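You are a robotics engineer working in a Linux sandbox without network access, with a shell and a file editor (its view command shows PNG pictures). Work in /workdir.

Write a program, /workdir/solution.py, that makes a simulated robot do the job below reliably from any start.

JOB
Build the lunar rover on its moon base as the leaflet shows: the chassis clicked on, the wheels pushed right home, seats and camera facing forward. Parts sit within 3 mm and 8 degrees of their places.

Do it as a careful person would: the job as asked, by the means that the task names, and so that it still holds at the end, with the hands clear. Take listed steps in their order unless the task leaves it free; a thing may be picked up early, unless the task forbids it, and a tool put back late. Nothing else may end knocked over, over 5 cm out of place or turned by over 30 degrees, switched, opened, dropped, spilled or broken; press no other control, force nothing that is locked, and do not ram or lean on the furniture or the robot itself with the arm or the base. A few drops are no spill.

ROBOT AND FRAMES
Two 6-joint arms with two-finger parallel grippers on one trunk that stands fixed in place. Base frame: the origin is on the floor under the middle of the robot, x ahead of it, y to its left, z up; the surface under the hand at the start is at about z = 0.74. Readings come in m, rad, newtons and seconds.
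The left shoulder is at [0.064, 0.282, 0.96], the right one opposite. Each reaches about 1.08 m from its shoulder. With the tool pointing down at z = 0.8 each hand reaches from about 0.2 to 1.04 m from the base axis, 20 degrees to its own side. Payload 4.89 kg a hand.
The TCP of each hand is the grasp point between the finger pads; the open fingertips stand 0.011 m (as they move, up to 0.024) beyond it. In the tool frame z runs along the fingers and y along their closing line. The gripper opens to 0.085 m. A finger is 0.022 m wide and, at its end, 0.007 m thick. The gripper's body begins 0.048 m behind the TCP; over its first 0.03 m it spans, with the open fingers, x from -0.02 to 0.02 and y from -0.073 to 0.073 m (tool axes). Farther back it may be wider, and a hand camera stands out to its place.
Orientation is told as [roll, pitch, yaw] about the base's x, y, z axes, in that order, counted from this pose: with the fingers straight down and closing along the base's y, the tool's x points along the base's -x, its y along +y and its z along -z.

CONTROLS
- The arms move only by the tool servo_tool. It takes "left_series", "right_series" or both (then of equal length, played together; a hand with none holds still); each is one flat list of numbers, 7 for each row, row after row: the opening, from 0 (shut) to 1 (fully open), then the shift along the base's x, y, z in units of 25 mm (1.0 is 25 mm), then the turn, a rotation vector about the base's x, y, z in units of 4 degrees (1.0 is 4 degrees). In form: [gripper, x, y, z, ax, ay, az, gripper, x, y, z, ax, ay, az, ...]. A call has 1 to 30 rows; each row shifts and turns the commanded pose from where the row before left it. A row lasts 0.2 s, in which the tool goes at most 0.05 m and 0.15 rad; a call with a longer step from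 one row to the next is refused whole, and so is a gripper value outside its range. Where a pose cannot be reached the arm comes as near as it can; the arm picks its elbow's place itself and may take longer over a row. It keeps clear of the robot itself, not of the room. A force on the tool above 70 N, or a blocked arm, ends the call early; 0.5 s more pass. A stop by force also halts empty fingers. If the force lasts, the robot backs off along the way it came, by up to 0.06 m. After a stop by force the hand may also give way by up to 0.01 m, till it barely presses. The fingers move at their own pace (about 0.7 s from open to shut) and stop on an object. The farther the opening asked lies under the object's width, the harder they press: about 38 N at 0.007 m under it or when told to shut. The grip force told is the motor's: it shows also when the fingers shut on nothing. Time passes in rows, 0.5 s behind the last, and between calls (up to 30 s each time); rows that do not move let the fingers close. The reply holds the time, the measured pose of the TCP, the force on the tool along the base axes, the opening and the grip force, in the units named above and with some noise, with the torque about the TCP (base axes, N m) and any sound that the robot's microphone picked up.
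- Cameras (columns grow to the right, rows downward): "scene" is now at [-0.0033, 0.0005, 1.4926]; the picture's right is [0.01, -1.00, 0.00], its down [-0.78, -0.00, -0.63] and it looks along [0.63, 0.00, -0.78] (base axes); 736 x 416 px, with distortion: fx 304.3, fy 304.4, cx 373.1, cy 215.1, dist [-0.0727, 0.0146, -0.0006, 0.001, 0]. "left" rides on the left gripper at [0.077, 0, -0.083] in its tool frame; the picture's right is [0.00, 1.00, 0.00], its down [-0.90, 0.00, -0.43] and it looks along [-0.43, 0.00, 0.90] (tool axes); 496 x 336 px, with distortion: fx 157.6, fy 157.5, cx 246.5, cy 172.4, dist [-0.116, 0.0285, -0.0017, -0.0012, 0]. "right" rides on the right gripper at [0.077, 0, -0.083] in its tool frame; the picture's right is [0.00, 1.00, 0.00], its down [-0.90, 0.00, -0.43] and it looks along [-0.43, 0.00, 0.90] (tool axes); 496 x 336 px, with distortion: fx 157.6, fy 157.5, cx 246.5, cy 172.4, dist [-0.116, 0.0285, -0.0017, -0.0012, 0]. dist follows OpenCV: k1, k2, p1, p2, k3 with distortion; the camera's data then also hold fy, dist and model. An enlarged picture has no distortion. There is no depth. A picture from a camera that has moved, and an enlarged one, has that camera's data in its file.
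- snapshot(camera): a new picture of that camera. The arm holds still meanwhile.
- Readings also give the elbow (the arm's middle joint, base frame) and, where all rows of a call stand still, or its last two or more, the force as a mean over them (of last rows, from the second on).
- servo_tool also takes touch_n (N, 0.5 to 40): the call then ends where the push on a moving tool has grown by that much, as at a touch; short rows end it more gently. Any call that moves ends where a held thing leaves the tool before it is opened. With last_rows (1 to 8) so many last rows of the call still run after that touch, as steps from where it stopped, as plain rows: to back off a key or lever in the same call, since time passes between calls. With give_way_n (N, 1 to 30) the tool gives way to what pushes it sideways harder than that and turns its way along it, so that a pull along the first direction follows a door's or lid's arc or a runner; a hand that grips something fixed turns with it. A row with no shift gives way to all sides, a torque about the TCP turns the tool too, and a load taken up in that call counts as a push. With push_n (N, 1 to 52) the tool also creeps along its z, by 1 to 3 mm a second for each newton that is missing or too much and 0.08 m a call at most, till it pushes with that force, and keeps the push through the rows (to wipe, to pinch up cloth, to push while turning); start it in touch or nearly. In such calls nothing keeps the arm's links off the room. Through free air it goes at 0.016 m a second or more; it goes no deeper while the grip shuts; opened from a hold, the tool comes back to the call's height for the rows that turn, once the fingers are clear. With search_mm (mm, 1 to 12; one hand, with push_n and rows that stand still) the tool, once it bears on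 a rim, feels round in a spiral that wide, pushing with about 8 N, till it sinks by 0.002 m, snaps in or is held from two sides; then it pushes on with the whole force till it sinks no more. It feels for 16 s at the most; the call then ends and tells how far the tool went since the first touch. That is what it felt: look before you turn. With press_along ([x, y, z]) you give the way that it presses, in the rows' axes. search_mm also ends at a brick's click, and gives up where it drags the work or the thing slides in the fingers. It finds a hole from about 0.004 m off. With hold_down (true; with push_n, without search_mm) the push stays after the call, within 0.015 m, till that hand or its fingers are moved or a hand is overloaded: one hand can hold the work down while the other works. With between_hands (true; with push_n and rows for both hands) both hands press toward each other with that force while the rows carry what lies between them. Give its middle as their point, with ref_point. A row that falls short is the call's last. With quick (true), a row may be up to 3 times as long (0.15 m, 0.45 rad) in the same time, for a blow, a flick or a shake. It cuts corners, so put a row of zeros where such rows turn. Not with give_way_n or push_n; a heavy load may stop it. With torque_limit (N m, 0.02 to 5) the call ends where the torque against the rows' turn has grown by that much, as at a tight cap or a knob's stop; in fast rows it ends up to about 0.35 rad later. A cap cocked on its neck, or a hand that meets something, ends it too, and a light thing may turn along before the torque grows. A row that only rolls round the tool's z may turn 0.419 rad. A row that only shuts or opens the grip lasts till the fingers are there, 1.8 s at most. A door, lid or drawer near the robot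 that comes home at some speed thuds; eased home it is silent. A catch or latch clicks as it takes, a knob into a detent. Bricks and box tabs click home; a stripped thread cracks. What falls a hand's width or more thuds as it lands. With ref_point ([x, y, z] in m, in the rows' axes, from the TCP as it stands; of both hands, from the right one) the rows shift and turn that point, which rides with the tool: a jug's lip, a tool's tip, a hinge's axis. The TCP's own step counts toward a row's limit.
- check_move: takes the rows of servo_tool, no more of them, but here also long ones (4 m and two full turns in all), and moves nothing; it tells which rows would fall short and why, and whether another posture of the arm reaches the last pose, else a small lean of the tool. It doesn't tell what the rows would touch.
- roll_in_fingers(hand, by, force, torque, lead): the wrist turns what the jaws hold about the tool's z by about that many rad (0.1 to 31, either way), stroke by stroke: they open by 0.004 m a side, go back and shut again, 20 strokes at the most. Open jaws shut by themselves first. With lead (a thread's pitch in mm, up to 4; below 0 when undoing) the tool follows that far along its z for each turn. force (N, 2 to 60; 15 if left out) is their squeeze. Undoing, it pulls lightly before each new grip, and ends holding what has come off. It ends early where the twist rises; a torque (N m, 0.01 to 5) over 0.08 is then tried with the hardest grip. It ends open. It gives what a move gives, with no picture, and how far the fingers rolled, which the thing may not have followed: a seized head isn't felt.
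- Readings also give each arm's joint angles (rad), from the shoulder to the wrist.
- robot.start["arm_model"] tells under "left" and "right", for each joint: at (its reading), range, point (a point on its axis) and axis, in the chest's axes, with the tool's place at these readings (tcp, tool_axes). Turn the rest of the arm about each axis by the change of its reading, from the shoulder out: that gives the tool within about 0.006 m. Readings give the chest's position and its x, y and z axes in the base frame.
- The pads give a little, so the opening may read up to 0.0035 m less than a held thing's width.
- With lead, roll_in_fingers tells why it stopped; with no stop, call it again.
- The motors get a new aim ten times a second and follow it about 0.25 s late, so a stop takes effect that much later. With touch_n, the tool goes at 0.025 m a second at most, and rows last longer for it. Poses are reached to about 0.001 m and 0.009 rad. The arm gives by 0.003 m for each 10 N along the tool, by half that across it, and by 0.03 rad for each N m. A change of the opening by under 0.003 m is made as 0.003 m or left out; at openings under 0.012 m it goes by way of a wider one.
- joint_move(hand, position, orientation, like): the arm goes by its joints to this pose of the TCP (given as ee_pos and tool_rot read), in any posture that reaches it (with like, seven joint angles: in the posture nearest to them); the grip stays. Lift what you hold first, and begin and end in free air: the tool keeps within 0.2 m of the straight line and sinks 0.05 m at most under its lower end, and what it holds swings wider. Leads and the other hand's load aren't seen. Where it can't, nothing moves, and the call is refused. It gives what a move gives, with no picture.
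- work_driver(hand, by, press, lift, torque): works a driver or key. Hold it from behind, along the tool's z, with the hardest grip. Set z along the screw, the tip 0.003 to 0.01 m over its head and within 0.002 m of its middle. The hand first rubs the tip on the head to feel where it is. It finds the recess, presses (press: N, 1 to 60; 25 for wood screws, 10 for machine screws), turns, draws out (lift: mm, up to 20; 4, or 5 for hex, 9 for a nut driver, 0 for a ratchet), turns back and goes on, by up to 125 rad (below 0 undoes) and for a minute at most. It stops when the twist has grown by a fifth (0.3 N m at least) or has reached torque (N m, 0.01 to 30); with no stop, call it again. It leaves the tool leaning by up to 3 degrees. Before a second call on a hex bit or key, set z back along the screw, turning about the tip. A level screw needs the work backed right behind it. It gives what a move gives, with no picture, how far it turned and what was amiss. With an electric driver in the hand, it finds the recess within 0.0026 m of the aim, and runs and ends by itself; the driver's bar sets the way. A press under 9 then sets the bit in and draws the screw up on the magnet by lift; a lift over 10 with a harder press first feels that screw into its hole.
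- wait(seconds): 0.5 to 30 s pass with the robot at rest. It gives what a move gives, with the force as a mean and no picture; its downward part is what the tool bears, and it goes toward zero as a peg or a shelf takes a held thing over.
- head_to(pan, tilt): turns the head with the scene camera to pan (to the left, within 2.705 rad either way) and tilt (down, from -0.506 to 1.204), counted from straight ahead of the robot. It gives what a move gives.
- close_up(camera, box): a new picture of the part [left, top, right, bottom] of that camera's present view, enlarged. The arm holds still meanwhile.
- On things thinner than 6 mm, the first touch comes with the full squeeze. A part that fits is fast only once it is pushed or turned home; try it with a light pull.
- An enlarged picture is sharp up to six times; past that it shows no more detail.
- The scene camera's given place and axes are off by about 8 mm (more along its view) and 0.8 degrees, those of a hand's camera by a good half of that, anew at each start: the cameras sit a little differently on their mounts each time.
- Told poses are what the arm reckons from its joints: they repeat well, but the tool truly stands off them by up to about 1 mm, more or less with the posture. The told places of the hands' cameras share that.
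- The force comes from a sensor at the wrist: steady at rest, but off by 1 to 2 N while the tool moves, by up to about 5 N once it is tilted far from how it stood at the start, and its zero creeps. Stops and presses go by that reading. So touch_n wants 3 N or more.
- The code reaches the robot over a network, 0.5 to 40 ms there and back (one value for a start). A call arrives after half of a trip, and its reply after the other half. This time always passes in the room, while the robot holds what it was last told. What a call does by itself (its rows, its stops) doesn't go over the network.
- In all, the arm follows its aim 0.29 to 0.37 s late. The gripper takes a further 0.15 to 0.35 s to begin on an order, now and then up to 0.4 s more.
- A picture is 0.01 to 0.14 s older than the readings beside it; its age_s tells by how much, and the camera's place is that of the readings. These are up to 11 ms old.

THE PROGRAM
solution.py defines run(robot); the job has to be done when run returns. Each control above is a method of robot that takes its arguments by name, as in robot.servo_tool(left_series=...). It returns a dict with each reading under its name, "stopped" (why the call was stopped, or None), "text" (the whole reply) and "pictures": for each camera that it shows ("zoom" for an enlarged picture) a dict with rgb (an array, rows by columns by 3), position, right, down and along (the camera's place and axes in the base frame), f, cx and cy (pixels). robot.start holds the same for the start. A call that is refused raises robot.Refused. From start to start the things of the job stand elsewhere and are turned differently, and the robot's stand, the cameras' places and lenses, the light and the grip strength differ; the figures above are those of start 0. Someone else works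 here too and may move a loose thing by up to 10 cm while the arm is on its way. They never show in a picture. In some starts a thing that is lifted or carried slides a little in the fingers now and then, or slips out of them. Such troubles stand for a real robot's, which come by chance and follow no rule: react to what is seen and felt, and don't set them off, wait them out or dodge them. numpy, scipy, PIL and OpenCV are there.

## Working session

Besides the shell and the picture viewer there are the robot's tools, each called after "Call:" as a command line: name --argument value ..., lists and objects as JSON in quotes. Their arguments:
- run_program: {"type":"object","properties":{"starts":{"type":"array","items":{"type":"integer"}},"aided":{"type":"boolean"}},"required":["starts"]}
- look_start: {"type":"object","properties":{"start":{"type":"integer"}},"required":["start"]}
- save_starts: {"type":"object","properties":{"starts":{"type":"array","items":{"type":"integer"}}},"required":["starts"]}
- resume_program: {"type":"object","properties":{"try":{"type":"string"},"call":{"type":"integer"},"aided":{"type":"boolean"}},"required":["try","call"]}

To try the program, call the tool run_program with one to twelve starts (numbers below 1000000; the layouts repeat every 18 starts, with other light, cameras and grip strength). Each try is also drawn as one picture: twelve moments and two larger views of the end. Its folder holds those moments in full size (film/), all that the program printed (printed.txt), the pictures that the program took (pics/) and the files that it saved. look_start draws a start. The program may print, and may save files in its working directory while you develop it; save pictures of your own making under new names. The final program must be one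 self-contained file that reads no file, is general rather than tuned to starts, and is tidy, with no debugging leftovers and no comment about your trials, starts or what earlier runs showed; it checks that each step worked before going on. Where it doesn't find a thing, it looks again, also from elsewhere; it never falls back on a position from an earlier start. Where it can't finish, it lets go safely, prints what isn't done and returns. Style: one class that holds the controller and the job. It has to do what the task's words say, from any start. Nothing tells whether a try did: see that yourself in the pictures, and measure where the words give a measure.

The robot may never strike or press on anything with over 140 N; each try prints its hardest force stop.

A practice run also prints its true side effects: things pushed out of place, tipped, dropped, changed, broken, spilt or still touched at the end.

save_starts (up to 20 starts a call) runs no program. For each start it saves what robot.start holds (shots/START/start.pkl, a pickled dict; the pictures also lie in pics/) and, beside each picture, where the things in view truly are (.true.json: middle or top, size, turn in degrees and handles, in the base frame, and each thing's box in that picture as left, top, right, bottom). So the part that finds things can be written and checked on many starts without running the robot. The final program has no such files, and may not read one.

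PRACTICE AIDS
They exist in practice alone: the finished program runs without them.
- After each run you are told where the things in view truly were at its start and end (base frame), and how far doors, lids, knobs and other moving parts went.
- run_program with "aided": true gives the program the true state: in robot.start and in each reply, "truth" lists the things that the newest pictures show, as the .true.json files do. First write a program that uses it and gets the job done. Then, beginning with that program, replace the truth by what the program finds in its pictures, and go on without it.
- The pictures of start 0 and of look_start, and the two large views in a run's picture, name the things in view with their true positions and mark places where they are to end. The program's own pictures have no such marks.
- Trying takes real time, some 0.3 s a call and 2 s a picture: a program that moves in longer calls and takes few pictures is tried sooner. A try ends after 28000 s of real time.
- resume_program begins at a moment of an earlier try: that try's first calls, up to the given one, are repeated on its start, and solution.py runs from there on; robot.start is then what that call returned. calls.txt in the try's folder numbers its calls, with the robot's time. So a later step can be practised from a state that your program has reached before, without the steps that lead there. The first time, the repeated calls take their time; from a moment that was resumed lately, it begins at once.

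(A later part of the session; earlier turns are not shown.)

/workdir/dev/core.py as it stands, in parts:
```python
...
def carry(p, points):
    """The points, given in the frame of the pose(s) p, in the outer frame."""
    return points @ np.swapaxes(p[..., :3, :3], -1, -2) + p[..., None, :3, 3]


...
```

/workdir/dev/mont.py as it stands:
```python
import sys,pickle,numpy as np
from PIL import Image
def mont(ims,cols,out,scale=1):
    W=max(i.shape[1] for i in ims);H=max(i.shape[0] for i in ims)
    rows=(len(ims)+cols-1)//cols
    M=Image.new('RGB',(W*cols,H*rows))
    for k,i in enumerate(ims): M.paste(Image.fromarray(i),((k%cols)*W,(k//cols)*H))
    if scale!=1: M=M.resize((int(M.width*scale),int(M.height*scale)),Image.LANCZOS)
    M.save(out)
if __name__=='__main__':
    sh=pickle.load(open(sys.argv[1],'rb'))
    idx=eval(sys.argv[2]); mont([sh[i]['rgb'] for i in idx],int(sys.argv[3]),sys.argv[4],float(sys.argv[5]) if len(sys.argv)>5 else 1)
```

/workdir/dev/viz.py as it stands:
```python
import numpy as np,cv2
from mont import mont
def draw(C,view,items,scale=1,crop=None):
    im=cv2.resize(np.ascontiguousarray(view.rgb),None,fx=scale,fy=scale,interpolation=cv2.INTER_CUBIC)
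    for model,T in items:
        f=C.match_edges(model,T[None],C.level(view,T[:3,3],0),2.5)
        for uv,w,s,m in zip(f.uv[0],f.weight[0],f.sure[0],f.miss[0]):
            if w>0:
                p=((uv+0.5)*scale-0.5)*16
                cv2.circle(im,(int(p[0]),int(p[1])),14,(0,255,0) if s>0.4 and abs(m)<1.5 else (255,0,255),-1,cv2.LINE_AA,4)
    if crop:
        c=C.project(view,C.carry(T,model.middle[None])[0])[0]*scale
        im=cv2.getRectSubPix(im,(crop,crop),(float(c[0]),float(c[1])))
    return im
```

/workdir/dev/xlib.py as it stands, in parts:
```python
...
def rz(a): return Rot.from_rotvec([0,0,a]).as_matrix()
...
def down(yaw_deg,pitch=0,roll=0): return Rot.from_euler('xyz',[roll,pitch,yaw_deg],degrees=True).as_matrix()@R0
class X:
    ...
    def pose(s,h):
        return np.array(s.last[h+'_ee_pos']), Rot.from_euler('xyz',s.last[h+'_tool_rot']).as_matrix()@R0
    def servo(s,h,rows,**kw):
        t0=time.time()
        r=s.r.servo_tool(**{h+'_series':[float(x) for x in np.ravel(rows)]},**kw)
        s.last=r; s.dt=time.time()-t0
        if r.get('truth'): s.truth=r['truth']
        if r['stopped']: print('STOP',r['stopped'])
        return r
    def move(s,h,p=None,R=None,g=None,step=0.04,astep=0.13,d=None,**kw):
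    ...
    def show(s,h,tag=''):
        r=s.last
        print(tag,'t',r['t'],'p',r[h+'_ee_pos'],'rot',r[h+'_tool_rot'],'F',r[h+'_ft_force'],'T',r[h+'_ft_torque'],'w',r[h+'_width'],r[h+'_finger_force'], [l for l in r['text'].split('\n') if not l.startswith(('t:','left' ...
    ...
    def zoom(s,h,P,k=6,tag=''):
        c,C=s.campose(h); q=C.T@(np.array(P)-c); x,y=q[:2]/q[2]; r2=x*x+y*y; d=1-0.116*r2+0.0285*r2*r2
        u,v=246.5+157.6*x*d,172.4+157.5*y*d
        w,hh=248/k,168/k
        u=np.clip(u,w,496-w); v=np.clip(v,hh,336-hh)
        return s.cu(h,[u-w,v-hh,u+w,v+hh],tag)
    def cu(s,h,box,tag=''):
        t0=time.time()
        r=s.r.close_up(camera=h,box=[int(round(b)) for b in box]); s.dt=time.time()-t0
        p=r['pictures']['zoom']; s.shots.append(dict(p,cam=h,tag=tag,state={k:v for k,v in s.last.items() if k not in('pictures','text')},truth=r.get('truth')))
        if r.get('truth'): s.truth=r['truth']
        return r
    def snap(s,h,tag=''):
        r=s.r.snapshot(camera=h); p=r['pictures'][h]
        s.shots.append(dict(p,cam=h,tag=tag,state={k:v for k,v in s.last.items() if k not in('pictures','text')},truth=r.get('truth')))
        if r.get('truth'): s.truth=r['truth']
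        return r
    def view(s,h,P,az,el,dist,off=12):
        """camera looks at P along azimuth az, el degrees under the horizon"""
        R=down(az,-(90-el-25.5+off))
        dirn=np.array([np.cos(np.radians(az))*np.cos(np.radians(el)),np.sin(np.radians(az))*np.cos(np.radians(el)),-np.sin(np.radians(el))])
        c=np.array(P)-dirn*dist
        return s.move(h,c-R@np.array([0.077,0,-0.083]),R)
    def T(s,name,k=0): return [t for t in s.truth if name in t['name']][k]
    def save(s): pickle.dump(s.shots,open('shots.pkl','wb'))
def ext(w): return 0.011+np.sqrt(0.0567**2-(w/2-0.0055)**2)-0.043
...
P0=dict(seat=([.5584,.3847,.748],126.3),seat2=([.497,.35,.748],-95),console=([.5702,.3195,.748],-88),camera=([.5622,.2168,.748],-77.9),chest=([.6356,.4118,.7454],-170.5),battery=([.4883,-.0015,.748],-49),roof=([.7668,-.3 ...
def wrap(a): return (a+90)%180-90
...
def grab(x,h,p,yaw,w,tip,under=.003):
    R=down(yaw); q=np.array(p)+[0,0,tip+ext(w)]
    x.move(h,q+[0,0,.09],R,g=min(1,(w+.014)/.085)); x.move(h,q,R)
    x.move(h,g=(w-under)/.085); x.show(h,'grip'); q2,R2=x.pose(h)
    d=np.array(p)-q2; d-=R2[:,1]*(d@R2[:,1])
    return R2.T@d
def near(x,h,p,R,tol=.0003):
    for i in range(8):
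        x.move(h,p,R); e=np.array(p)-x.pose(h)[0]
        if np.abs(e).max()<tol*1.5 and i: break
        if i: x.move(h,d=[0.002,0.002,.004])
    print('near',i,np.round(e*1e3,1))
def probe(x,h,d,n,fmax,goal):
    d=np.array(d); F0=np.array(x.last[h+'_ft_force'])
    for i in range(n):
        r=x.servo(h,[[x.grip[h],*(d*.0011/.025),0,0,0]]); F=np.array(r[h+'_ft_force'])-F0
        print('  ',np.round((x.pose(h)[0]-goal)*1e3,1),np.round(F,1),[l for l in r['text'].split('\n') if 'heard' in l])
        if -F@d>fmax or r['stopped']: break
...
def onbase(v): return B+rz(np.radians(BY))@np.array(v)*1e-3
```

```bash
cd /workdir; grep -n close_up runs/009_start0/calls.txt; cat dev/xlib.py - > solution.py <<'EOF'
def run(robot):
    x=X(robot); h='right'
    x.move('left',d=[0,0,.08]); x.move('left',[.55,.35,1.],down(0))
    p,yaw=P0['wheel']
    o=grab(x,h,p,0,.048,-.008); x.move(h,d=[0,0,.08])
    x.move(h,[.45,-.2,.9])
    g=onbase([64,74,20])+[0,0,ext(0)]
    x.move('left',g+[0,0.05,.1],down(0,-0,-40)); x.move('left',g+[0,0.016,-.003]); r=x.servo('left',[[0]*7]*3,push_n=45,hold_down=True,press_along=[0,0,-1]); x.show('left','hold')
    R=down(BY+90); ax=rz(np.radians(BY))[:,1]; goal=onbase([64.5,-43,45])-R@o
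    x.move(h,goal-ax*.025+[0,0,.05],R); near(x,h,goal-ax*.022,R); x.move(h,goal-ax*.003); probe(x,h,ax,18,35,goal)
    x.move(h,g=.75); x.move(h,d=[0,0,.1]); x.zoom(h,onbase([64.5,-43,45]),5,'a'); print(x.T('wheel'),x.T('chassis'),x.T('base'));x.show('left','hold')
    x.cu('scene',[300,130,460,260])
    x.save()
EOF
```

```text
37:37 38.7 s close_up
65:65 63.4 s close_up
102:102 105.3 s close_up
103:103 105.3 s close_up
```

Call:
resume_program --try "009_start0" --call 65 --aided true

```text
start 0: the program ran to its end; ended at 107 s after 36 calls; force stops 0; side effects: rv base is still touched; picture: runs/010_start0/film.png
truly, at the start (base frame, m): moon base middle [0.651, -0.018, 0.772], turned -95.0 degrees; rover wheel middle [0.497, -0.198, 0.772], turned -90.0 degrees; rover wheel middle [0.557, -0.198, 0.772], turned -90.0 degrees; rover wheel middle [0.497, -0.298, 0.772], turned -90.0 degrees; rover wheel middle [0.557, -0.298, 0.772], turned -90.0 degrees; rover seat middle [0.558, 0.384, 0.767], turned 127.0 degrees; rover seat middle [0.497, 0.35, 0.767], turned -95.0 degrees; control console middle [0.57, 0.315, 0.763], turned -88.0 degrees; sample chest middle [0.635, 0.414, 0.755], turned -170.0 degrees; rover camera middle [0.561, 0.223, 0.767], turned -78.0 degrees; battery block middle [0.488, -0.002, 0.763], turned -49.0 degrees; solar roof middle [0.767, -0.307, 0.755], turned -28.0 degrees; aerial mast middle [0.453, -0.314, 0.784], turned 7.0 degrees; aerial dish middle [0.579, -0.418, 0.755], turned -30.0 degrees; rover chassis middle [0.672, 0.27, 0.76], turned -87.0 degrees; rover leaflet middle [0.915, 0.114, 0.873], turned -92.0 degrees
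truly, at the end (base frame, m): moon base middle [0.653, -0.019, 0.772], turned -94.0 degrees; rover wheel middle [0.604, -0.079, 0.794], turned -94.0 degrees; rover wheel middle [0.558, -0.199, 0.772], turned -90.0 degrees; rover wheel middle [0.498, -0.299, 0.772], turned -90.0 degrees; rover wheel middle [0.558, -0.299, 0.772], turned -90.0 degrees; rover seat middle [0.498, 0.35, 0.767], turned -95.0 degrees; control console middle [0.571, 0.315, 0.763], turned -88.0 degrees; rover camera middle [0.562, 0.222, 0.767], turned -78.0 degrees; battery block middle [0.489, -0.002, 0.763], turned -49.0 degrees; solar roof middle [0.768, -0.307, 0.755], turned -28.0 degrees; aerial mast middle [0.454, -0.314, 0.784], turned 7.0 degrees; aerial dish middle [0.579, -0.418, 0.755], turned -30.0 degrees; rover chassis middle [0.653, -0.018, 0.801], turned -94.0 degrees; rover board middle [0.613, 0.0, 0.748], turned -90.0 degrees; rover leaflet middle [0.915, 0.114, 0.873], turned -92.0 degrees
grip t 72.9 p [0.4975, -0.1988, 0.7844] rot [0.0, 0.0, 0.002] F [0.2, 0.0, 0.6] T [0.0, -0.01, 0.02] w 0.0475 16.8 []
hold t 80.5 p [0.7199, -0.0703, 0.7887] rot [-0.721, -0.007, -0.002] F [-9.3, 1.4, 35.9] T [-0.17, 0.31, 0.02] w 0.0 30.3 []
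near 1 [-0.1  0.1  0.1]
   [-1.9  0.3  0.3] [ 0.4 -0.2  0.5] []
   [-0.9  0.   0.1] [-0.3  1.1 -0.7] []
   [-0.1  0.1  0.2] [-1.5 -0.8  0.9] []
   [0.  0.2 0.1] [-4.  -1.1  1.2] []
   [0.1 0.2 0.2] [-6.3 -1.3  0.1] []
   [0.2 0.1 0.1] [-9.5  0.6  2.7] []
   [0.4 0.1 0.1] [-15.3   0.1   3.5] []
   [0.6 0.2 0.1] [-17.5   0.    2. ] []
   [0.8 0.1 0. ] [-17.8   0.4   2.1] []
   [ 1.8 -0.2  0. ] [-18.2   0.1   1.9] []
   [ 2.9 -0.3 -0.1] [-18.6   0.2   2.1] []
   [ 4.2 -0.4 -0.6] [-18.3   0.1   2. ] []
   [ 5.3 -0.5 -0.4] [-17.5   0.7   1.9] []
   [ 5.5 -0.5 -0.4] [-20.4   0.1   2.9] []
   [ 5.6 -0.5 -0.3] [-23.6   0.    3.4] []
   [ 5.8 -0.6 -0.3] [-26.9  -0.5   4. ] []
   [ 6.3 -0.7 -0.3] [-29.7  -0.9   4.7] []
   [ 6.5 -0.8 -0.2] [-32.9  -0.9   5.5] []
{'name': 'rover wheel', 'centre': [0.604, -0.079, 0.794], 'size': [0.048, 0.048, 0.018], 'yaw': -94.0, 'tilt': 90, 'foot_top_z': [0.77, 0.819]} {'name': 'rover chassis', 'centre': [0.653, -0.018, 0.801], 'size': [0.2, 0.105, 0.024], 'yaw': -94.0, 'tilt': 0, 'foot_top_z': [0.789, 0.813]} {'name': 'moon base', 'centre': [0.653, -0.019, 0.772], 'size': [0.25, 0.17, 0.048], 'yaw': -94.0, 'tilt': 0, 'foot_top_z': [0.748, 0.796]}
hold t 106.7 p [0.7224, -0.0705, 0.7886] rot [-0.73, -0.012, -0.005] F [-2.9, -0.4, 44.8] T [-0.27, 0.35, -0.16] w 0.0 30.7 ['heard: pop']
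```

```bash
cd /workdir; grep -n close_up runs/010_start0/calls.txt; cat dev/xlib.py - > solution.py <<'EOF'
def run(robot):
    x=X(robot); h='right'
    global B,BY
    B=np.array([.653,-.0187,.748]); BY=-94
    W=onbase([64.5,-43,46]); ax=rz(np.radians(BY))[:,1]
    def top():
        c=onbase([64.5,-33,46])+[0,0,.16]; R=down(BY+90,0); x.move(h,c-R@np.array([.077,0,-.083])+[0,0,0.02],R)
    def side():
        x.view(h,onbase([64.5,-33,46]),BY+180,45,.19); x.zoom(h,onbase([64.5,-38,46]),9,'a')
    side()
    x.move(h,d=[0,0,.05]); R=down(BY,0,0); x.move(h,W-ax*.035+[0,0,.12],R,g=0); q=W-ax*(.009+.0075)+[0,0,ext(0)-.012]
    x.move(h,q-ax*.006); probe(x,h,ax,25,33,q); x.move(h,d=-ax*.02); x.move(h,d=[0,0,.1],g=1)
    side(); print(x.T('wheel'),x.T('chassis'),x.T('base'))
    x.save()
EOF
```

```text
37:37 38.7 s close_up
65:65 63.4 s close_up
100:100 106.7 s close_up
101:101 106.7 s close_up
```

Call:
resume_program --try "010_start0" --call 100 --aided true

```text
start 0: the program ran to its end; ended at 137 s after 21 calls; force stops 0; side effects: rv base is still touched; picture: runs/011_start0/film.png
truly, at the start (base frame, m): moon base middle [0.651, -0.018, 0.772], turned -95.0 degrees; rover wheel middle [0.497, -0.198, 0.772], turned -90.0 degrees; rover wheel middle [0.557, -0.198, 0.772], turned -90.0 degrees; rover wheel middle [0.497, -0.298, 0.772], turned -90.0 degrees; rover wheel middle [0.557, -0.298, 0.772], turned -90.0 degrees; rover seat middle [0.558, 0.384, 0.767], turned 127.0 degrees; rover seat middle [0.497, 0.35, 0.767], turned -95.0 degrees; control console middle [0.57, 0.315, 0.763], turned -88.0 degrees; sample chest middle [0.635, 0.414, 0.755], turned -170.0 degrees; rover camera middle [0.561, 0.223, 0.767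], turned -78.0 degrees; battery block middle [0.488, -0.002, 0.763], turned -49.0 degrees; solar roof middle [0.767, -0.307, 0.755], turned -28.0 degrees; aerial mast middle [0.453, -0.314, 0.784], turned 7.0 degrees; aerial dish middle [0.579, -0.418, 0.755], turned -30.0 degrees; rover chassis middle [0.672, 0.27, 0.76], turned -87.0 degrees; rover leaflet middle [0.915, 0.114, 0.873], turned -92.0 degrees
truly, at the end (base frame, m): moon base middle [0.654, -0.019, 0.772], turned -94.0 degrees; rover wheel middle [0.607, -0.08, 0.794], turned -94.0 degrees; rover wheel middle [0.559, -0.199, 0.772], turned -90.0 degrees; rover wheel middle [0.499, -0.299, 0.772], turned -90.0 degrees; rover wheel middle [0.559, -0.299, 0.772], turned -90.0 degrees; rover seat middle [0.559, 0.384, 0.767], turned 127.0 degrees; rover seat middle [0.498, 0.35, 0.767], turned -95.0 degrees; control console middle [0.571, 0.315, 0.763], turned -88.0 degrees; sample chest middle [0.636, 0.414, 0.755], turned -169.0 degrees; rover camera middle [0.562, 0.222, 0.767], turned -78.0 degrees; battery block middle [0.49, -0.002, 0.763], turned -49.0 degrees; solar roof middle [0.769, -0.307, 0.755], turned -28.0 degrees; aerial mast middle [0.455, -0.314, 0.784], turned 7.0 degrees; aerial dish middle [0.579, -0.418, 0.755], turned -30.0 degrees; rover chassis middle [0.654, -0.018, 0.801], turned -94.0 degrees; rover board middle [0.614, 0.0, 0.748], turned -90.0 degrees
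   [-5.2  0.5 -0.2] [-0.1  0.1  0.4] []
   [-4.5  0.8  0.5] [-3.1 -0.4  1.6] []
   [-4.4  0.8  0.5] [-7.1 -0.8  2.4] []
   [-4.4  0.7  0.6] [-9.7  1.4  2.3] []
   [-4.3  0.6  0.6] [-12.7   0.9   3. ] []
   [-4.2  0.6  0.6] [-15.5   1.    3.9] []
   [-4.1  0.6  0.6] [-18.4   0.6   4.3] []
   [-3.8  0.7  0.3] [-21.2   0.6   5. ] []
   [-3.7  0.7  0.3] [-24.1   0.1   5.6] []
   [-3.6  0.7  0.3] [-27.2  -0.3   6.5] []
   [-3.4  0.6  0.3] [-30.2  -0.8   7.1] []
   [-3.5  0.5  0.6] [-33.2  -1.    7.7] []
{'name': 'rover wheel', 'centre': [0.607, -0.08, 0.794], 'size': [0.048, 0.048, 0.018], 'yaw': -94.0, 'tilt': 90, 'foot_top_z': [0.77, 0.819]} {'name': 'rover chassis', 'centre': [0.654, -0.018, 0.801], 'size': [0.2, 0.105, 0.024], 'yaw': -94.0, 'tilt': 0, 'foot_top_z': [0.789, 0.813]} {'name': 'moon base', 'centre': [0.654, -0.019, 0.772], 'size': [0.25, 0.17, 0.048], 'yaw': -94.0, 'tilt': 0, 'foot_top_z': [0.748, 0.796]}
```

```bash
cd /workdir; python3 dev/mont.py $(ls -d runs/* | tail -1)/shots.pkl "range(2)" 2 /tmp/a.png 1.4
```

```text
(no output)
```

View /tmp/a.png

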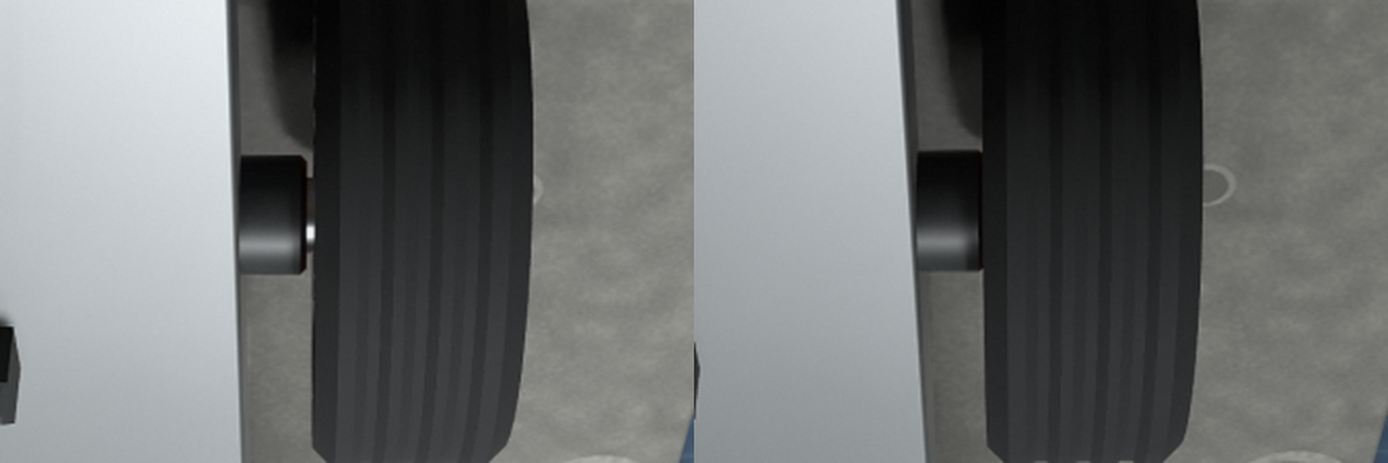

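```bash
cd /workdir; cat dev/xlib.py - > solution.py <<'EOF'
def run(robot):
    x=X(robot)
    global B
    x.move('left',d=[0,0,.08]); x.move('left',[.55,.35,1.],down(0))
    for n,h,w,tip,dy,at in [('seat','left',.025,.004,0,(9,14.5,52)),('console','left',.03,.012,0,(-26,0,52)),('camera','left',.02,.02,0,(-86,0,52)),('battery','right',.038,.006,0,(52,0,52)),('roof','right',.056,.006,0,(52,0,74)),('mast','right',.012,.035,0,(88,0,52)),('dish','right',.048,.013,0,(88,0,114))]:
        if n=='battery': x.move('left',[.55,.35,1.],down(0))
        p,yaw=P0[n]; g=wrap(yaw+dy); print('==',n)
        o=grab(x,h,p,g,w,tip); x.move(h,d=[0,0,.16])
        R=down(wrap(BY) if n!='seat' else BY+180) if n not in('console','camera','battery','roof') else down(BY)
        goal=onbase(at)-R@o
        x.move(h,goal+[0,0,.06],R)
        for off in (2.0,1.3,0.0):
            d=rz(np.radians(BY))[:,0]*off*1e-3
            x.move(h,goal+d+[0,0,.016],R);near(x,h,goal+d+[0,0,.015],R)
            r=x.servo(h,[[x.grip[h],0,0,-.004/.025,0,0,0]]*5,touch_n=5); print(off,np.round((x.pose(h)[0]-goal)*1e3,1),r[h+'_ft_force'],'heard' in r['text'])
            if x.pose(h)[0][2]-goal[2]<.005: break
        probe(x,h,[0,0,-1],9,14,goal)
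        x.move(h,d=[0,0,.003]);x.move(h,g=(w+.008)/.085); x.move(h,d=[0,0,.1]); x.zoom(h,onbase(at),3,'a'); print([ (t['centre'],t['yaw'],t['tilt'],t['foot_top_z']) for t in x.truth if n in t['name']])
    x.save()
EOF
```

```text
(no output)
```

Call:
resume_program --try "009_start0" --call 65 --aided true

```text
start 0: the program ran to its end; ended at 347 s after 252 calls; force stops 0; side effects: none; picture: runs/012_start0/film.png
truly, at the start (base frame, m): moon base middle [0.651, -0.018, 0.772], turned -95.0 degrees; rover wheel middle [0.497, -0.198, 0.772], turned -90.0 degrees; rover wheel middle [0.557, -0.198, 0.772], turned -90.0 degrees; rover wheel middle [0.497, -0.298, 0.772], turned -90.0 degrees; rover wheel middle [0.557, -0.298, 0.772], turned -90.0 degrees; rover seat middle [0.558, 0.384, 0.767], turned 127.0 degrees; rover seat middle [0.497, 0.35, 0.767], turned -95.0 degrees; control console middle [0.57, 0.315, 0.763], turned -88.0 degrees; sample chest middle [0.635, 0.414, 0.755], turned -170.0 degrees; rover camera middle [0.561, 0.223, 0.767], turned -78.0 degrees; battery block middle [0.488, -0.002, 0.763], turned -49.0 degrees; solar roof middle [0.767, -0.307, 0.755], turned -28.0 degrees; aerial mast middle [0.453, -0.314, 0.784], turned 7.0 degrees; aerial dish middle [0.579, -0.418, 0.755], turned -30.0 degrees; rover chassis middle [0.672, 0.27, 0.76], turned -87.0 degrees; rover leaflet middle [0.915, 0.114, 0.873], turned -92.0 degrees
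truly, at the end (base frame, m): moon base middle [0.651, -0.018, 0.772], turned -95.0 degrees; rover wheel middle [0.497, -0.199, 0.772], turned -90.0 degrees; rover wheel middle [0.557, -0.199, 0.772], turned -90.0 degrees; rover wheel middle [0.497, -0.299, 0.772], turned -90.0 degrees; rover wheel middle [0.557, -0.299, 0.772], turned -90.0 degrees; rover seat middle [0.628, 0.319, 0.767], turned 109.0 degrees; rover seat middle [0.497, 0.35, 0.767], turned -95.0 degrees; control console middle [0.653, 0.004, 0.815], turned -94.0 degrees; sample chest middle [0.635, 0.414, 0.755], turned -170.0 degrees; rover camera middle [0.659, 0.074, 0.819], turned -95.0 degrees; battery block middle [0.647, -0.07, 0.815], turned -94.0 degrees; solar roof middle [0.647, -0.07, 0.829], turned -94.0 degrees; aerial mast middle [0.644, -0.106, 0.836], turned 93.0 degrees; aerial dish middle [0.644, -0.106, 0.877], turned 55.0 degrees; rover chassis middle [0.651, -0.018, 0.8], turned -95.0 degrees; rover board middle [0.612, 0.0, 0.748], turned -90.0 degrees
.4]
STOP stopped in row 4 (right hand): the force on the tool changed by as much as was asked; the commanded pose now lies on the row's line, as far along as the tool got
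1.3 [ 0.3 -1.6  7.8] [0.3, 0.5, -0.3] False
near 1 [ 0.1 -0.4  0.3]
STOP stopped in row 4 (right hand): the force on the tool changed by as much as was asked; the commanded pose now lies on the row's line, as far along as the tool got
0.0 [0.1 0.  7.8] [-0.1, 0.1, 0.1] False
   [0.4 0.2 7. ] [ 0.5  0.3 -0.3] []
   [ 0.3 -0.2  6. ] [ 0.3  0.4 -0.3] []
   [ 0.2 -0.1  5.3] [ 0.1  0.3 -0.3] []
   [0.3 0.2 4.2] [ 0.6 -0.1 -0.5] []
   [0.3 0.1 3.1] [ 0.5 -0.2  0.3] []
   [0.4 0.2 2.5] [ 0.2 -0.5  1.5] []
   [0.4 0.2 2.4] [-0.4 -0.4  4.7] []
   [0.5 0.2 2.3] [-0.8 -0.6  6.9] []
   [0.4 0.3 2.3] [ 0.9 -0.7  8.8] []
[([0.647, -0.07, 0.829], -94.0, 0, [0.822, 0.836])]
== mast
grip t 288.1 p [0.4524, -0.3142, 0.8078] rot [-0.002, 0.004, 0.003] F [0.3, 0.0, 0.5] T [-0.03, 0.05, 0.0] w 0.012 19.2 []
near 1 [-0.1  0.1  0.1]
STOP stopped in row 4 (right hand): the force on the tool changed by as much as was asked; the commanded pose now lies on the row's line, as far along as the tool got
2.0 [ 0.1 -1.5  8.6] [1.4, 0.7, -0.4] False
near 5 [ 0.2  0.1 -0.2]
STOP stopped in row 5 (right hand): the force on the tool changed by as much as was asked; the commanded pose now lies on the row's line, as far along as the tool got
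1.3 [-0.  -1.5 -0.4] [0.1, 0.9, 1.6] False
   [-0.1 -1.4 -0.5] [-0.3 -0.3  1.4] []
   [-0.1 -1.4 -0.5] [-0.6 -0.5  3.7] []
   [-0.1 -1.5 -0.5] [-1.1  1.3  5.8] []
   [-0.  -1.4 -0.6] [-1.5 -0.4  7.9] []
   [-0.  -1.5 -0.6] [-2.2  1.2 10.3] []
   [ 0.1 -1.3 -0.6] [-2.6 -0.8 12.2] []
   [ 0.1 -1.4 -0.6] [-3.   0.6 14.5] []
[([0.644, -0.106, 0.836], 93.0, 0, [0.8, 0.872])]
== dish
grip t 324.6 p [0.5798, -0.4175, 0.7747] rot [-0.004, 0.002, 0.0] F [0.8, 0.5, 0.6] T [-0.08, 0.1, 0.03] w 0.048 17.8 []
near 2 [0.2 0.4 0. ]
STOP stopped in row 5 (right hand): the force on the tool changed by as much as was asked; the commanded pose now lies on the row's line, as far along as the tool got
2.0 [ 0.6 -1.9 -0.4] [0.9, 0.7, 1.5] False
   [ 0.6 -1.8 -0.5] [-0.1 -0.2  1.6] []
   [ 0.8 -1.7 -0.5] [-0.5 -0.4  3.6] []
   [ 0.4 -1.6 -0.5] [ 0.  -0.4  5.3] []
   [ 0.7 -1.9 -0.6] [-0.2 -0.3  7.7] []
   [ 0.7 -1.6 -0.6] [ 0.  -0.7  9.8] []
   [ 0.9 -2.  -0.7] [-0.7 -0.2 12.8] []
   [ 1.  -1.7 -0.7] [-0.6 -0.8 13.6] []
   [ 0.9 -1.5 -1.5] [-1.5 -0.4 16. ] []
[([0.644, -0.106, 0.877], 55.0, 0, [0.862, 0.893])]
```

```bash
cd /workdir; grep -v STOP $(ls -d runs/* | tail -1)/printed.txt | head -75; grep STOP $(ls -d runs/* | tail -1)/printed.txt | head -3; python3 dev/mont.py $(ls -d runs/* | tail -1)/shots.pkl "range(4,7)" 3 /tmp/a.png
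```

```text
== seat
grip t 72.8 p [0.5584, 0.385, 0.7763] rot [0.0, 0.003, -0.937] F [0.2, 0.1, 0.2] T [-0.01, 0.04, 0.03] w 0.022 0.1 []
near 3 [ 0.   0.  -0.1]
2.0 [ 0.4 -2.1 -4.5] [0.2, -0.2, 1.0] False
   [ 0.  -2.1 -4.5] [2.2 0.3 1.3] []
   [ 0.2 -2.2 -4.6] [0.8 0.5 3.1] []
   [ 0.3 -2.2 -4.7] [-0.2  0.9  5.6] []
   [ 0.2 -2.2 -4.7] [1.5 0.8 7.2] []
   [ 0.5 -2.2 -4.8] [-0.8  1.8 11. ] []
   [ 0.4 -2.2 -4.8] [ 0.   1.9 13.1] []
   [ 0.4 -2.2 -4.8] [ 0.   1.6 15. ] []
[([0.497, 0.35, 0.767], -95.0, 0, [0.748, 0.787])]
== console
grip t 105.4 p [0.5697, 0.32, 0.7846] rot [-0.001, 0.003, -1.533] F [-0.3, 0.0, 0.5] T [0.02, -0.03, 0.03] w 0.03 18.7 []
near 2 [0.2 0.3 0.4]
2.0 [-0.1 -1.9  6.5] [0.0, 1.2, 0.6] False
near 5 [-0.4 -0.1  0.2]
1.3 [ 0.2 -1.2  6. ] [0.4, 1.0, 0.7] False
near 6 [-0.2 -0.3 -0.1]
0.0 [ 0.6 -0.2  4.3] [0.7, -0.3, -0.6] False
   [0.6 0.2 3.9] [-0.4  0.6  0. ] []
   [0.4 0.1 2.8] [-0.8  0.6  0.5] []
   [0.8 0.3 1.8] [-0.9  0.8  0.3] []
   [ 0.7 -0.1  0.6] [-0.8  0.6  0.5] []
   [ 0.4 -0.1 -0.4] [-0.8  0.4  0.2] []
   [ 0.4 -0.1 -0.9] [-1.5  0.5  1.7] []
   [ 0.4 -0.1 -0.9] [-1.8  0.9  4.6] []
   [ 0.3 -0.1 -0.9] [0.2 1.1 6.4] []
   [ 0.6  0.1 -1. ] [-2.5  1.7  9. ] []
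[([0.653, 0.004, 0.815], -94.0, 0, [0.8, 0.83])]
== camera
grip t 156.4 p [0.5619, 0.216, 0.793] rot [0.0, 0.004, -1.355] F [0.1, 0.0, 0.2] T [0.0, 0.02, 0.0] w 0.02 17.6 []
near 4 [ 0.4 -0.1  0.4]
2.0 [-0.1 -1.6  6.2] [0.4, 0.8, 0.7] False
near 1 [ 0.4 -0.2  0.4]
1.3 [-0.1 -0.9  6.3] [0.2, 0.6, 0.4] False
near 3 [0.1 0.2 0. ]
0.0 [ 0.8 -0.   5.4] [-0.3, 0.3, 1.0] False
   [ 0.5 -0.   5.4] [2.9 0.2 1.3] []
   [ 0.7 -0.   5.3] [0.7 0.5 3.6] []
   [ 0.8 -0.   5.3] [0.1 0.6 5.7] []
   [0.6 0.1 1.3] [ 3.6 -0.2 -0.2] []
   [ 0.7 -0.2  0.2] [ 1.3 -0.2 -0.9] []
   [ 0.7  0.1 -0.9] [ 1.2  0.  -0.3] []
   [ 0.5  0.1 -0.9] [3.  0.  0.8] []
   [ 0.7  0.1 -1. ] [0.3 0.4 3.4] []
   [ 0.7  0.1 -1. ] [-0.8  0.4  7.4] []
[([0.659, 0.074, 0.819], -95.0, 0, [0.8, 0.838])]
== battery
grip t 201.6 p [0.4887, -0.0012, 0.7771] rot [-0.002, 0.002, -0.855] F [0.6, 0.5, 0.7] T [-0.09, 0.07, 0.02] w 0.038 18.0 []
near 3 [ 0.1  0.3 -0.1]
2.0 [-0.  -1.4  6.8] [0.2, 2.1, 0.3] False
near 3 [-0.2  0.3  0.2]
1.3 [ 0.1 -0.7  5.8] [0.4, 2.4, -0.6] False
near 3 [-0.4  0.1  0.4]
0.0 [ 0.3  0.  -0.3] [0.9, 0.5, 1.0] False
   [ 0.2  0.  -0.4] [-0.4 -0.3  2. ] []
   [ 0.3  0.  -0.4] [-0.6 -0.8  4.3] []
   [ 0.3  0.  -0.4] [-1.2 -0.8  6.5] []
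   [ 0.3  0.  -0.4] [-1.7 -1.1  8.7] []
   [ 0.4  0.  -0.4] [-2.3 -1.4 11. ] []
   [ 0.4  0.  -0.4] [-2.8 -1.8 12.7] []
   [ 0.5  0.1 -0.5] [-3.3 -1.7 14.9] []
[([0.647, -0.07, 0.815], -94.0, 0, [0.8, 0.83])]
== roof
grip t 245.2 p [0.7673, -0.306, 0.7735] rot [0.0, 0.003, -0.484] F [0.5, 0.1, 0.7] T [-0.01, 0.04, 0.02] w 0.056 18.4 []
near 6 [ 0.  -0.  -0.3]
2.0 [ 0.  -1.9 10.4] [0.4, 0.3, 1.9] False
near 1 [ 0.2 -0.1  0.4]
1.3 [ 0.3 -1.6  7.8] [0.3, 0.5, -0.3] False
near 1 [ 0.1 -0.4  0.3]
0.0 [0.1 0.  7.8] [-0.1, 0.1, 0.1] False
   [0.4 0.2 7. ] [ 0.5  0.3 -0.3] []
   [ 0.3 -0.2  6. ] [ 0.3  0.4 -0.3] []
   [ 0.2 -0.1  5.3] [ 0.1  0.3 -0.3] []
STOP stopped in row 4 (left hand): the force on the tool changed by as much as was asked; the commanded pose now lies on the row's line, as far along as the tool got
STOP stopped in row 5 (left hand): the force on the tool changed by as much as was asked; the commanded pose now lies on the row's line, as far along as the tool got
STOP stopped in row 5 (left hand): the force on the tool changed by as much as was asked; the commanded pose now lies on the row's line, as far along as the tool got
```

View /tmp/a.png

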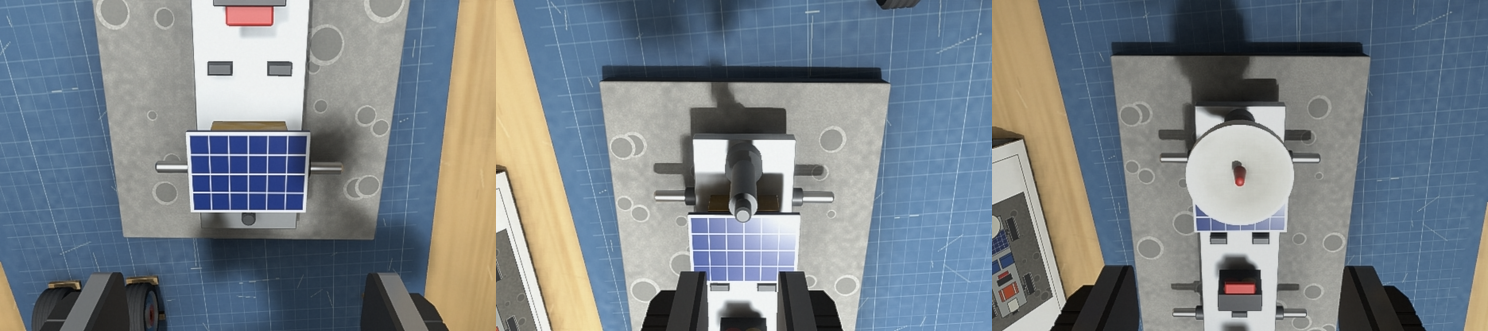

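```bash
cd /workdir
cat dev/xlib.py - > solution.py <<'EOF'
def run(robot):
    x=X(robot)
    T0=x.truth
    for h,sg in(('left',1),('right',-1)): x.move(h,[.5,sg*.47,1.13],down(0))
    r=robot.head_to(pan=0,tilt=0.92)
    p=x.snap('scene','full')['pictures']['scene']; T0=x.truth
    k=p['f']/300
    for v in(-62,-2,58):
        for u in(-165,-55,55,165):
            x.cu('scene',[p['cx']+(u-66)*k,p['cy']+(v-37)*k,p['cx']+(u+66)*k,p['cy']+(v+37)*k],'tile')
    def C(n,k=0): return np.array([t for t in T0 if n in t['name']][k]['centre'])
    for h,sg in(('left',1),('right',-1)):
        for az,el,d in [(-70,80,.3),(0,55,.27),(70,80,.3),(0,88,.22)]:
            x.view(h,C('base'),az,el,d); x.move(h)
            x.zoom(h,C('base'),1.5*d/.25,'base')
        x.zoom(h,C('base'),5,'posts')
        for i,t in enumerate(T0):
            n=t['name'].split()[-1]; c=np.array(t['centre'])
            if n in('base','leaflet','board','t-shirt') or (c[1]>0)!=(h=='left'): continue
            for az,el in[(-45,58),(45,58)]:
                x.view(h,c,az,el,.22); x.move(h); x.zoom(h,c,3.6 if n!='chassis' else 1.8,f'{n}:{i}')
            x.move(h,c+[0,0,.085],down(0)); x.move(h); x.zoom(h,c,3 if n!='chassis' else 1.5,f'{n}:{i}')
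            x.move(h,d=[0,0,.06])
        x.move(h,[.5,sg*.47,1.13],down(0))
    x.save()
EOF
sed -i "s/^        if r\['stopped'\]: print('STOP',r\['stopped'\])/        if r['stopped']: print('STOP',r['stopped'][:80])/" solution.py
```

```text
(no output)
```

Call:
run_program --starts '[3,7,8]' --aided true

```text
start 3: the program ran to its end; ended at 200 s after 184 calls; force stops 0; side effects: none; picture: runs/013_start3/film.png
truly, at the start (base frame, m): moon base middle [0.669, 0.058, 0.772], turned -101.0 degrees; rover wheel middle [0.495, -0.154, 0.772], turned -90.0 degrees; rover wheel middle [0.555, -0.153, 0.772], turned -90.0 degrees; rover wheel middle [0.496, -0.254, 0.772], turned -90.0 degrees; rover wheel middle [0.556, -0.253, 0.772], turned -90.0 degrees; rover seat middle [0.63, 0.482, 0.752], turned -176.0 degrees; rover seat middle [0.463, 0.482, 0.752], turned -55.0 degrees; control console middle [0.576, 0.456, 0.76], turned -144.0 degrees; sample chest middle [0.532, 0.328, 0.758], turned -132.0 degrees; rover camera middle [0.546, 0.242, 0.767], turned -84.0 degrees; battery block middle [0.492, -0.056, 0.763], turned -107.0 degrees; solar roof middle [0.568, -0.326, 0.755], turned -106.0 degrees; aerial mast middle [0.728, -0.227, 0.784], turned -90.0 degrees; aerial dish middle [0.675, -0.353, 0.763], turned -169.0 degrees; rover chassis middle [0.667, 0.316, 0.76], turned -87.0 degrees; rover board middle [0.609, 0.046, 0.748], turned -90.0 degrees
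truly, at the end (base frame, m): moon base middle [0.669, 0.058, 0.772], turned -101.0 degrees; rover wheel middle [0.495, -0.154, 0.772], turned -90.0 degrees; rover wheel middle [0.555, -0.153, 0.772], turned -90.0 degrees; rover wheel middle [0.496, -0.254, 0.772], turned -90.0 degrees; rover wheel middle [0.556, -0.253, 0.772], turned -90.0 degrees; rover seat middle [0.63, 0.482, 0.752], turned -176.0 degrees; rover seat middle [0.463, 0.482, 0.752], turned -55.0 degrees; control console middle [0.576, 0.456, 0.76], turned -144.0 degrees; sample chest middle [0.532, 0.328, 0.758], turned -132.0 degrees; rover camera middle [0.546, 0.242, 0.767], turned -84.0 degrees; battery block middle [0.492, -0.056, 0.763], turned -107.0 degrees; solar roof middle [0.568, -0.326, 0.755], turned -106.0 degrees; aerial mast middle [0.728, -0.227, 0.784], turned -90.0 degrees; aerial dish middle [0.675, -0.353, 0.763], turned -169.0 degrees; rover chassis middle [0.667, 0.316, 0.76], turned -87.0 degrees

start 7: the program ran to its end; ended at 193 s after 184 calls; force stops 0; side effects: none; picture: runs/013_start7/film.png
truly, at the start (base frame, m): moon base middle [0.682, 0.0, 0.772], turned -90.0 degrees; rover wheel middle [0.547, -0.198, 0.772], turned -90.0 degrees; rover wheel middle [0.607, -0.198, 0.772], turned -90.0 degrees; rover wheel middle [0.547, -0.298, 0.772], turned -90.0 degrees; rover wheel middle [0.607, -0.298, 0.772], turned -90.0 degrees; rover seat middle [0.59, 0.299, 0.767], turned 83.0 degrees; rover seat middle [0.566, 0.376, 0.767], turned -81.0 degrees; control console middle [0.642, 0.425, 0.747], turned 48.0 degrees; sample chest middle [0.512, 0.301, 0.758], turned -86.0 degrees; rover camera middle [0.643, 0.215, 0.767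], turned -134.0 degrees; battery block middle [0.54, 0.061, 0.763], turned 178.0 degrees; solar roof middle [0.752, -0.2, 0.755], turned 125.0 degrees; aerial mast middle [0.664, -0.347, 0.784], turned 7.0 degrees; aerial dish middle [0.494, -0.374, 0.755], turned 100.0 degrees; rover chassis middle [0.743, 0.267, 0.76], turned -87.0 degrees; rover board middle [0.662, 0.0, 0.748], turned -90.0 degrees
truly, at the end (base frame, m): moon base middle [0.682, 0.0, 0.772], turned -90.0 degrees; rover wheel middle [0.547, -0.198, 0.772], turned -90.0 degrees; rover wheel middle [0.607, -0.198, 0.772], turned -90.0 degrees; rover wheel middle [0.547, -0.298, 0.772], turned -90.0 degrees; rover wheel middle [0.607, -0.298, 0.772], turned -90.0 degrees; rover seat middle [0.59, 0.299, 0.767], turned 83.0 degrees; rover seat middle [0.566, 0.376, 0.767], turned -81.0 degrees; control console middle [0.642, 0.425, 0.747], turned 48.0 degrees; sample chest middle [0.512, 0.301, 0.758], turned -86.0 degrees; rover camera middle [0.643, 0.215, 0.767], turned -134.0 degrees; battery block middle [0.54, 0.061, 0.763], turned 178.0 degrees; solar roof middle [0.752, -0.2, 0.755], turned 125.0 degrees; aerial mast middle [0.664, -0.347, 0.784], turned 7.0 degrees; aerial dish middle [0.494, -0.374, 0.755], turned 100.0 degrees; rover chassis middle [0.743, 0.267, 0.76], turned -87.0 degrees

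start 8: the program ran to its end; ended at 195 s after 184 calls; force stops 0; side effects: none; picture: runs/013_start8/film.png
truly, at the start (base frame, m): moon base middle [0.582, -0.05, 0.772], turned -90.0 degrees; rover wheel middle [0.447, -0.248, 0.772], turned -90.0 degrees; rover wheel middle [0.507, -0.248, 0.772], turned -90.0 degrees; rover wheel middle [0.447, -0.348, 0.772], turned -90.0 degrees; rover wheel middle [0.507, -0.348, 0.772], turned -90.0 degrees; rover seat middle [0.483, 0.3, 0.767], turned -105.0 degrees; rover seat middle [0.423, 0.302, 0.767], turned 31.0 degrees; control console middle [0.513, 0.348, 0.763], turned -2.0 degrees; sample chest middle [0.463, 0.213, 0.758], turned 25.0 degrees; rover camera middle [0.499, 0.159, 0.767], turned -141.0 degrees; battery block middle [0.39, 0.114, 0.76], turned -93.0 degrees; solar roof middle [0.714, -0.308, 0.755], turned -175.0 degrees; aerial mast middle [0.71, -0.106, 0.784], turned 52.0 degrees; aerial dish middle [0.473, -0.48, 0.756], turned -151.0 degrees; rover chassis middle [0.622, 0.22, 0.76], turned -87.0 degrees; rover leaflet middle [0.888, -0.091, 0.873], turned -83.0 degrees
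truly, at the end (base frame, m): moon base middle [0.582, -0.05, 0.772], turned -90.0 degrees; rover wheel middle [0.447, -0.248, 0.772], turned -90.0 degrees; rover wheel middle [0.507, -0.248, 0.772], turned -90.0 degrees; rover wheel middle [0.447, -0.348, 0.772], turned -90.0 degrees; rover wheel middle [0.507, -0.348, 0.772], turned -90.0 degrees; rover seat middle [0.483, 0.3, 0.767], turned -105.0 degrees; rover seat middle [0.423, 0.302, 0.767], turned 31.0 degrees; control console middle [0.513, 0.348, 0.763], turned -2.0 degrees; sample chest middle [0.463, 0.213, 0.758], turned 25.0 degrees; rover camera middle [0.499, 0.159, 0.767], turned -141.0 degrees; battery block middle [0.39, 0.114, 0.76], turned -93.0 degrees; solar roof middle [0.714, -0.308, 0.755], turned -175.0 degrees; aerial mast middle [0.71, -0.106, 0.784], turned 52.0 degrees; aerial dish middle [0.473, -0.48, 0.756], turned -151.0 degrees; rover chassis middle [0.622, 0.22, 0.76], turned -87.0 degrees
```

```bash
cd /workdir; ls runs; df -h . | tail -1; du -sh runs
```

```text
001_start0
004_start0
005_start0
006_start0
007_start0
008_start0
009_start0
010_start0
011_start0
012_start0
013_start3
013_start7
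013_start8
/dev/vda        252G  1.8G   80G   3% /
373M	runs
```

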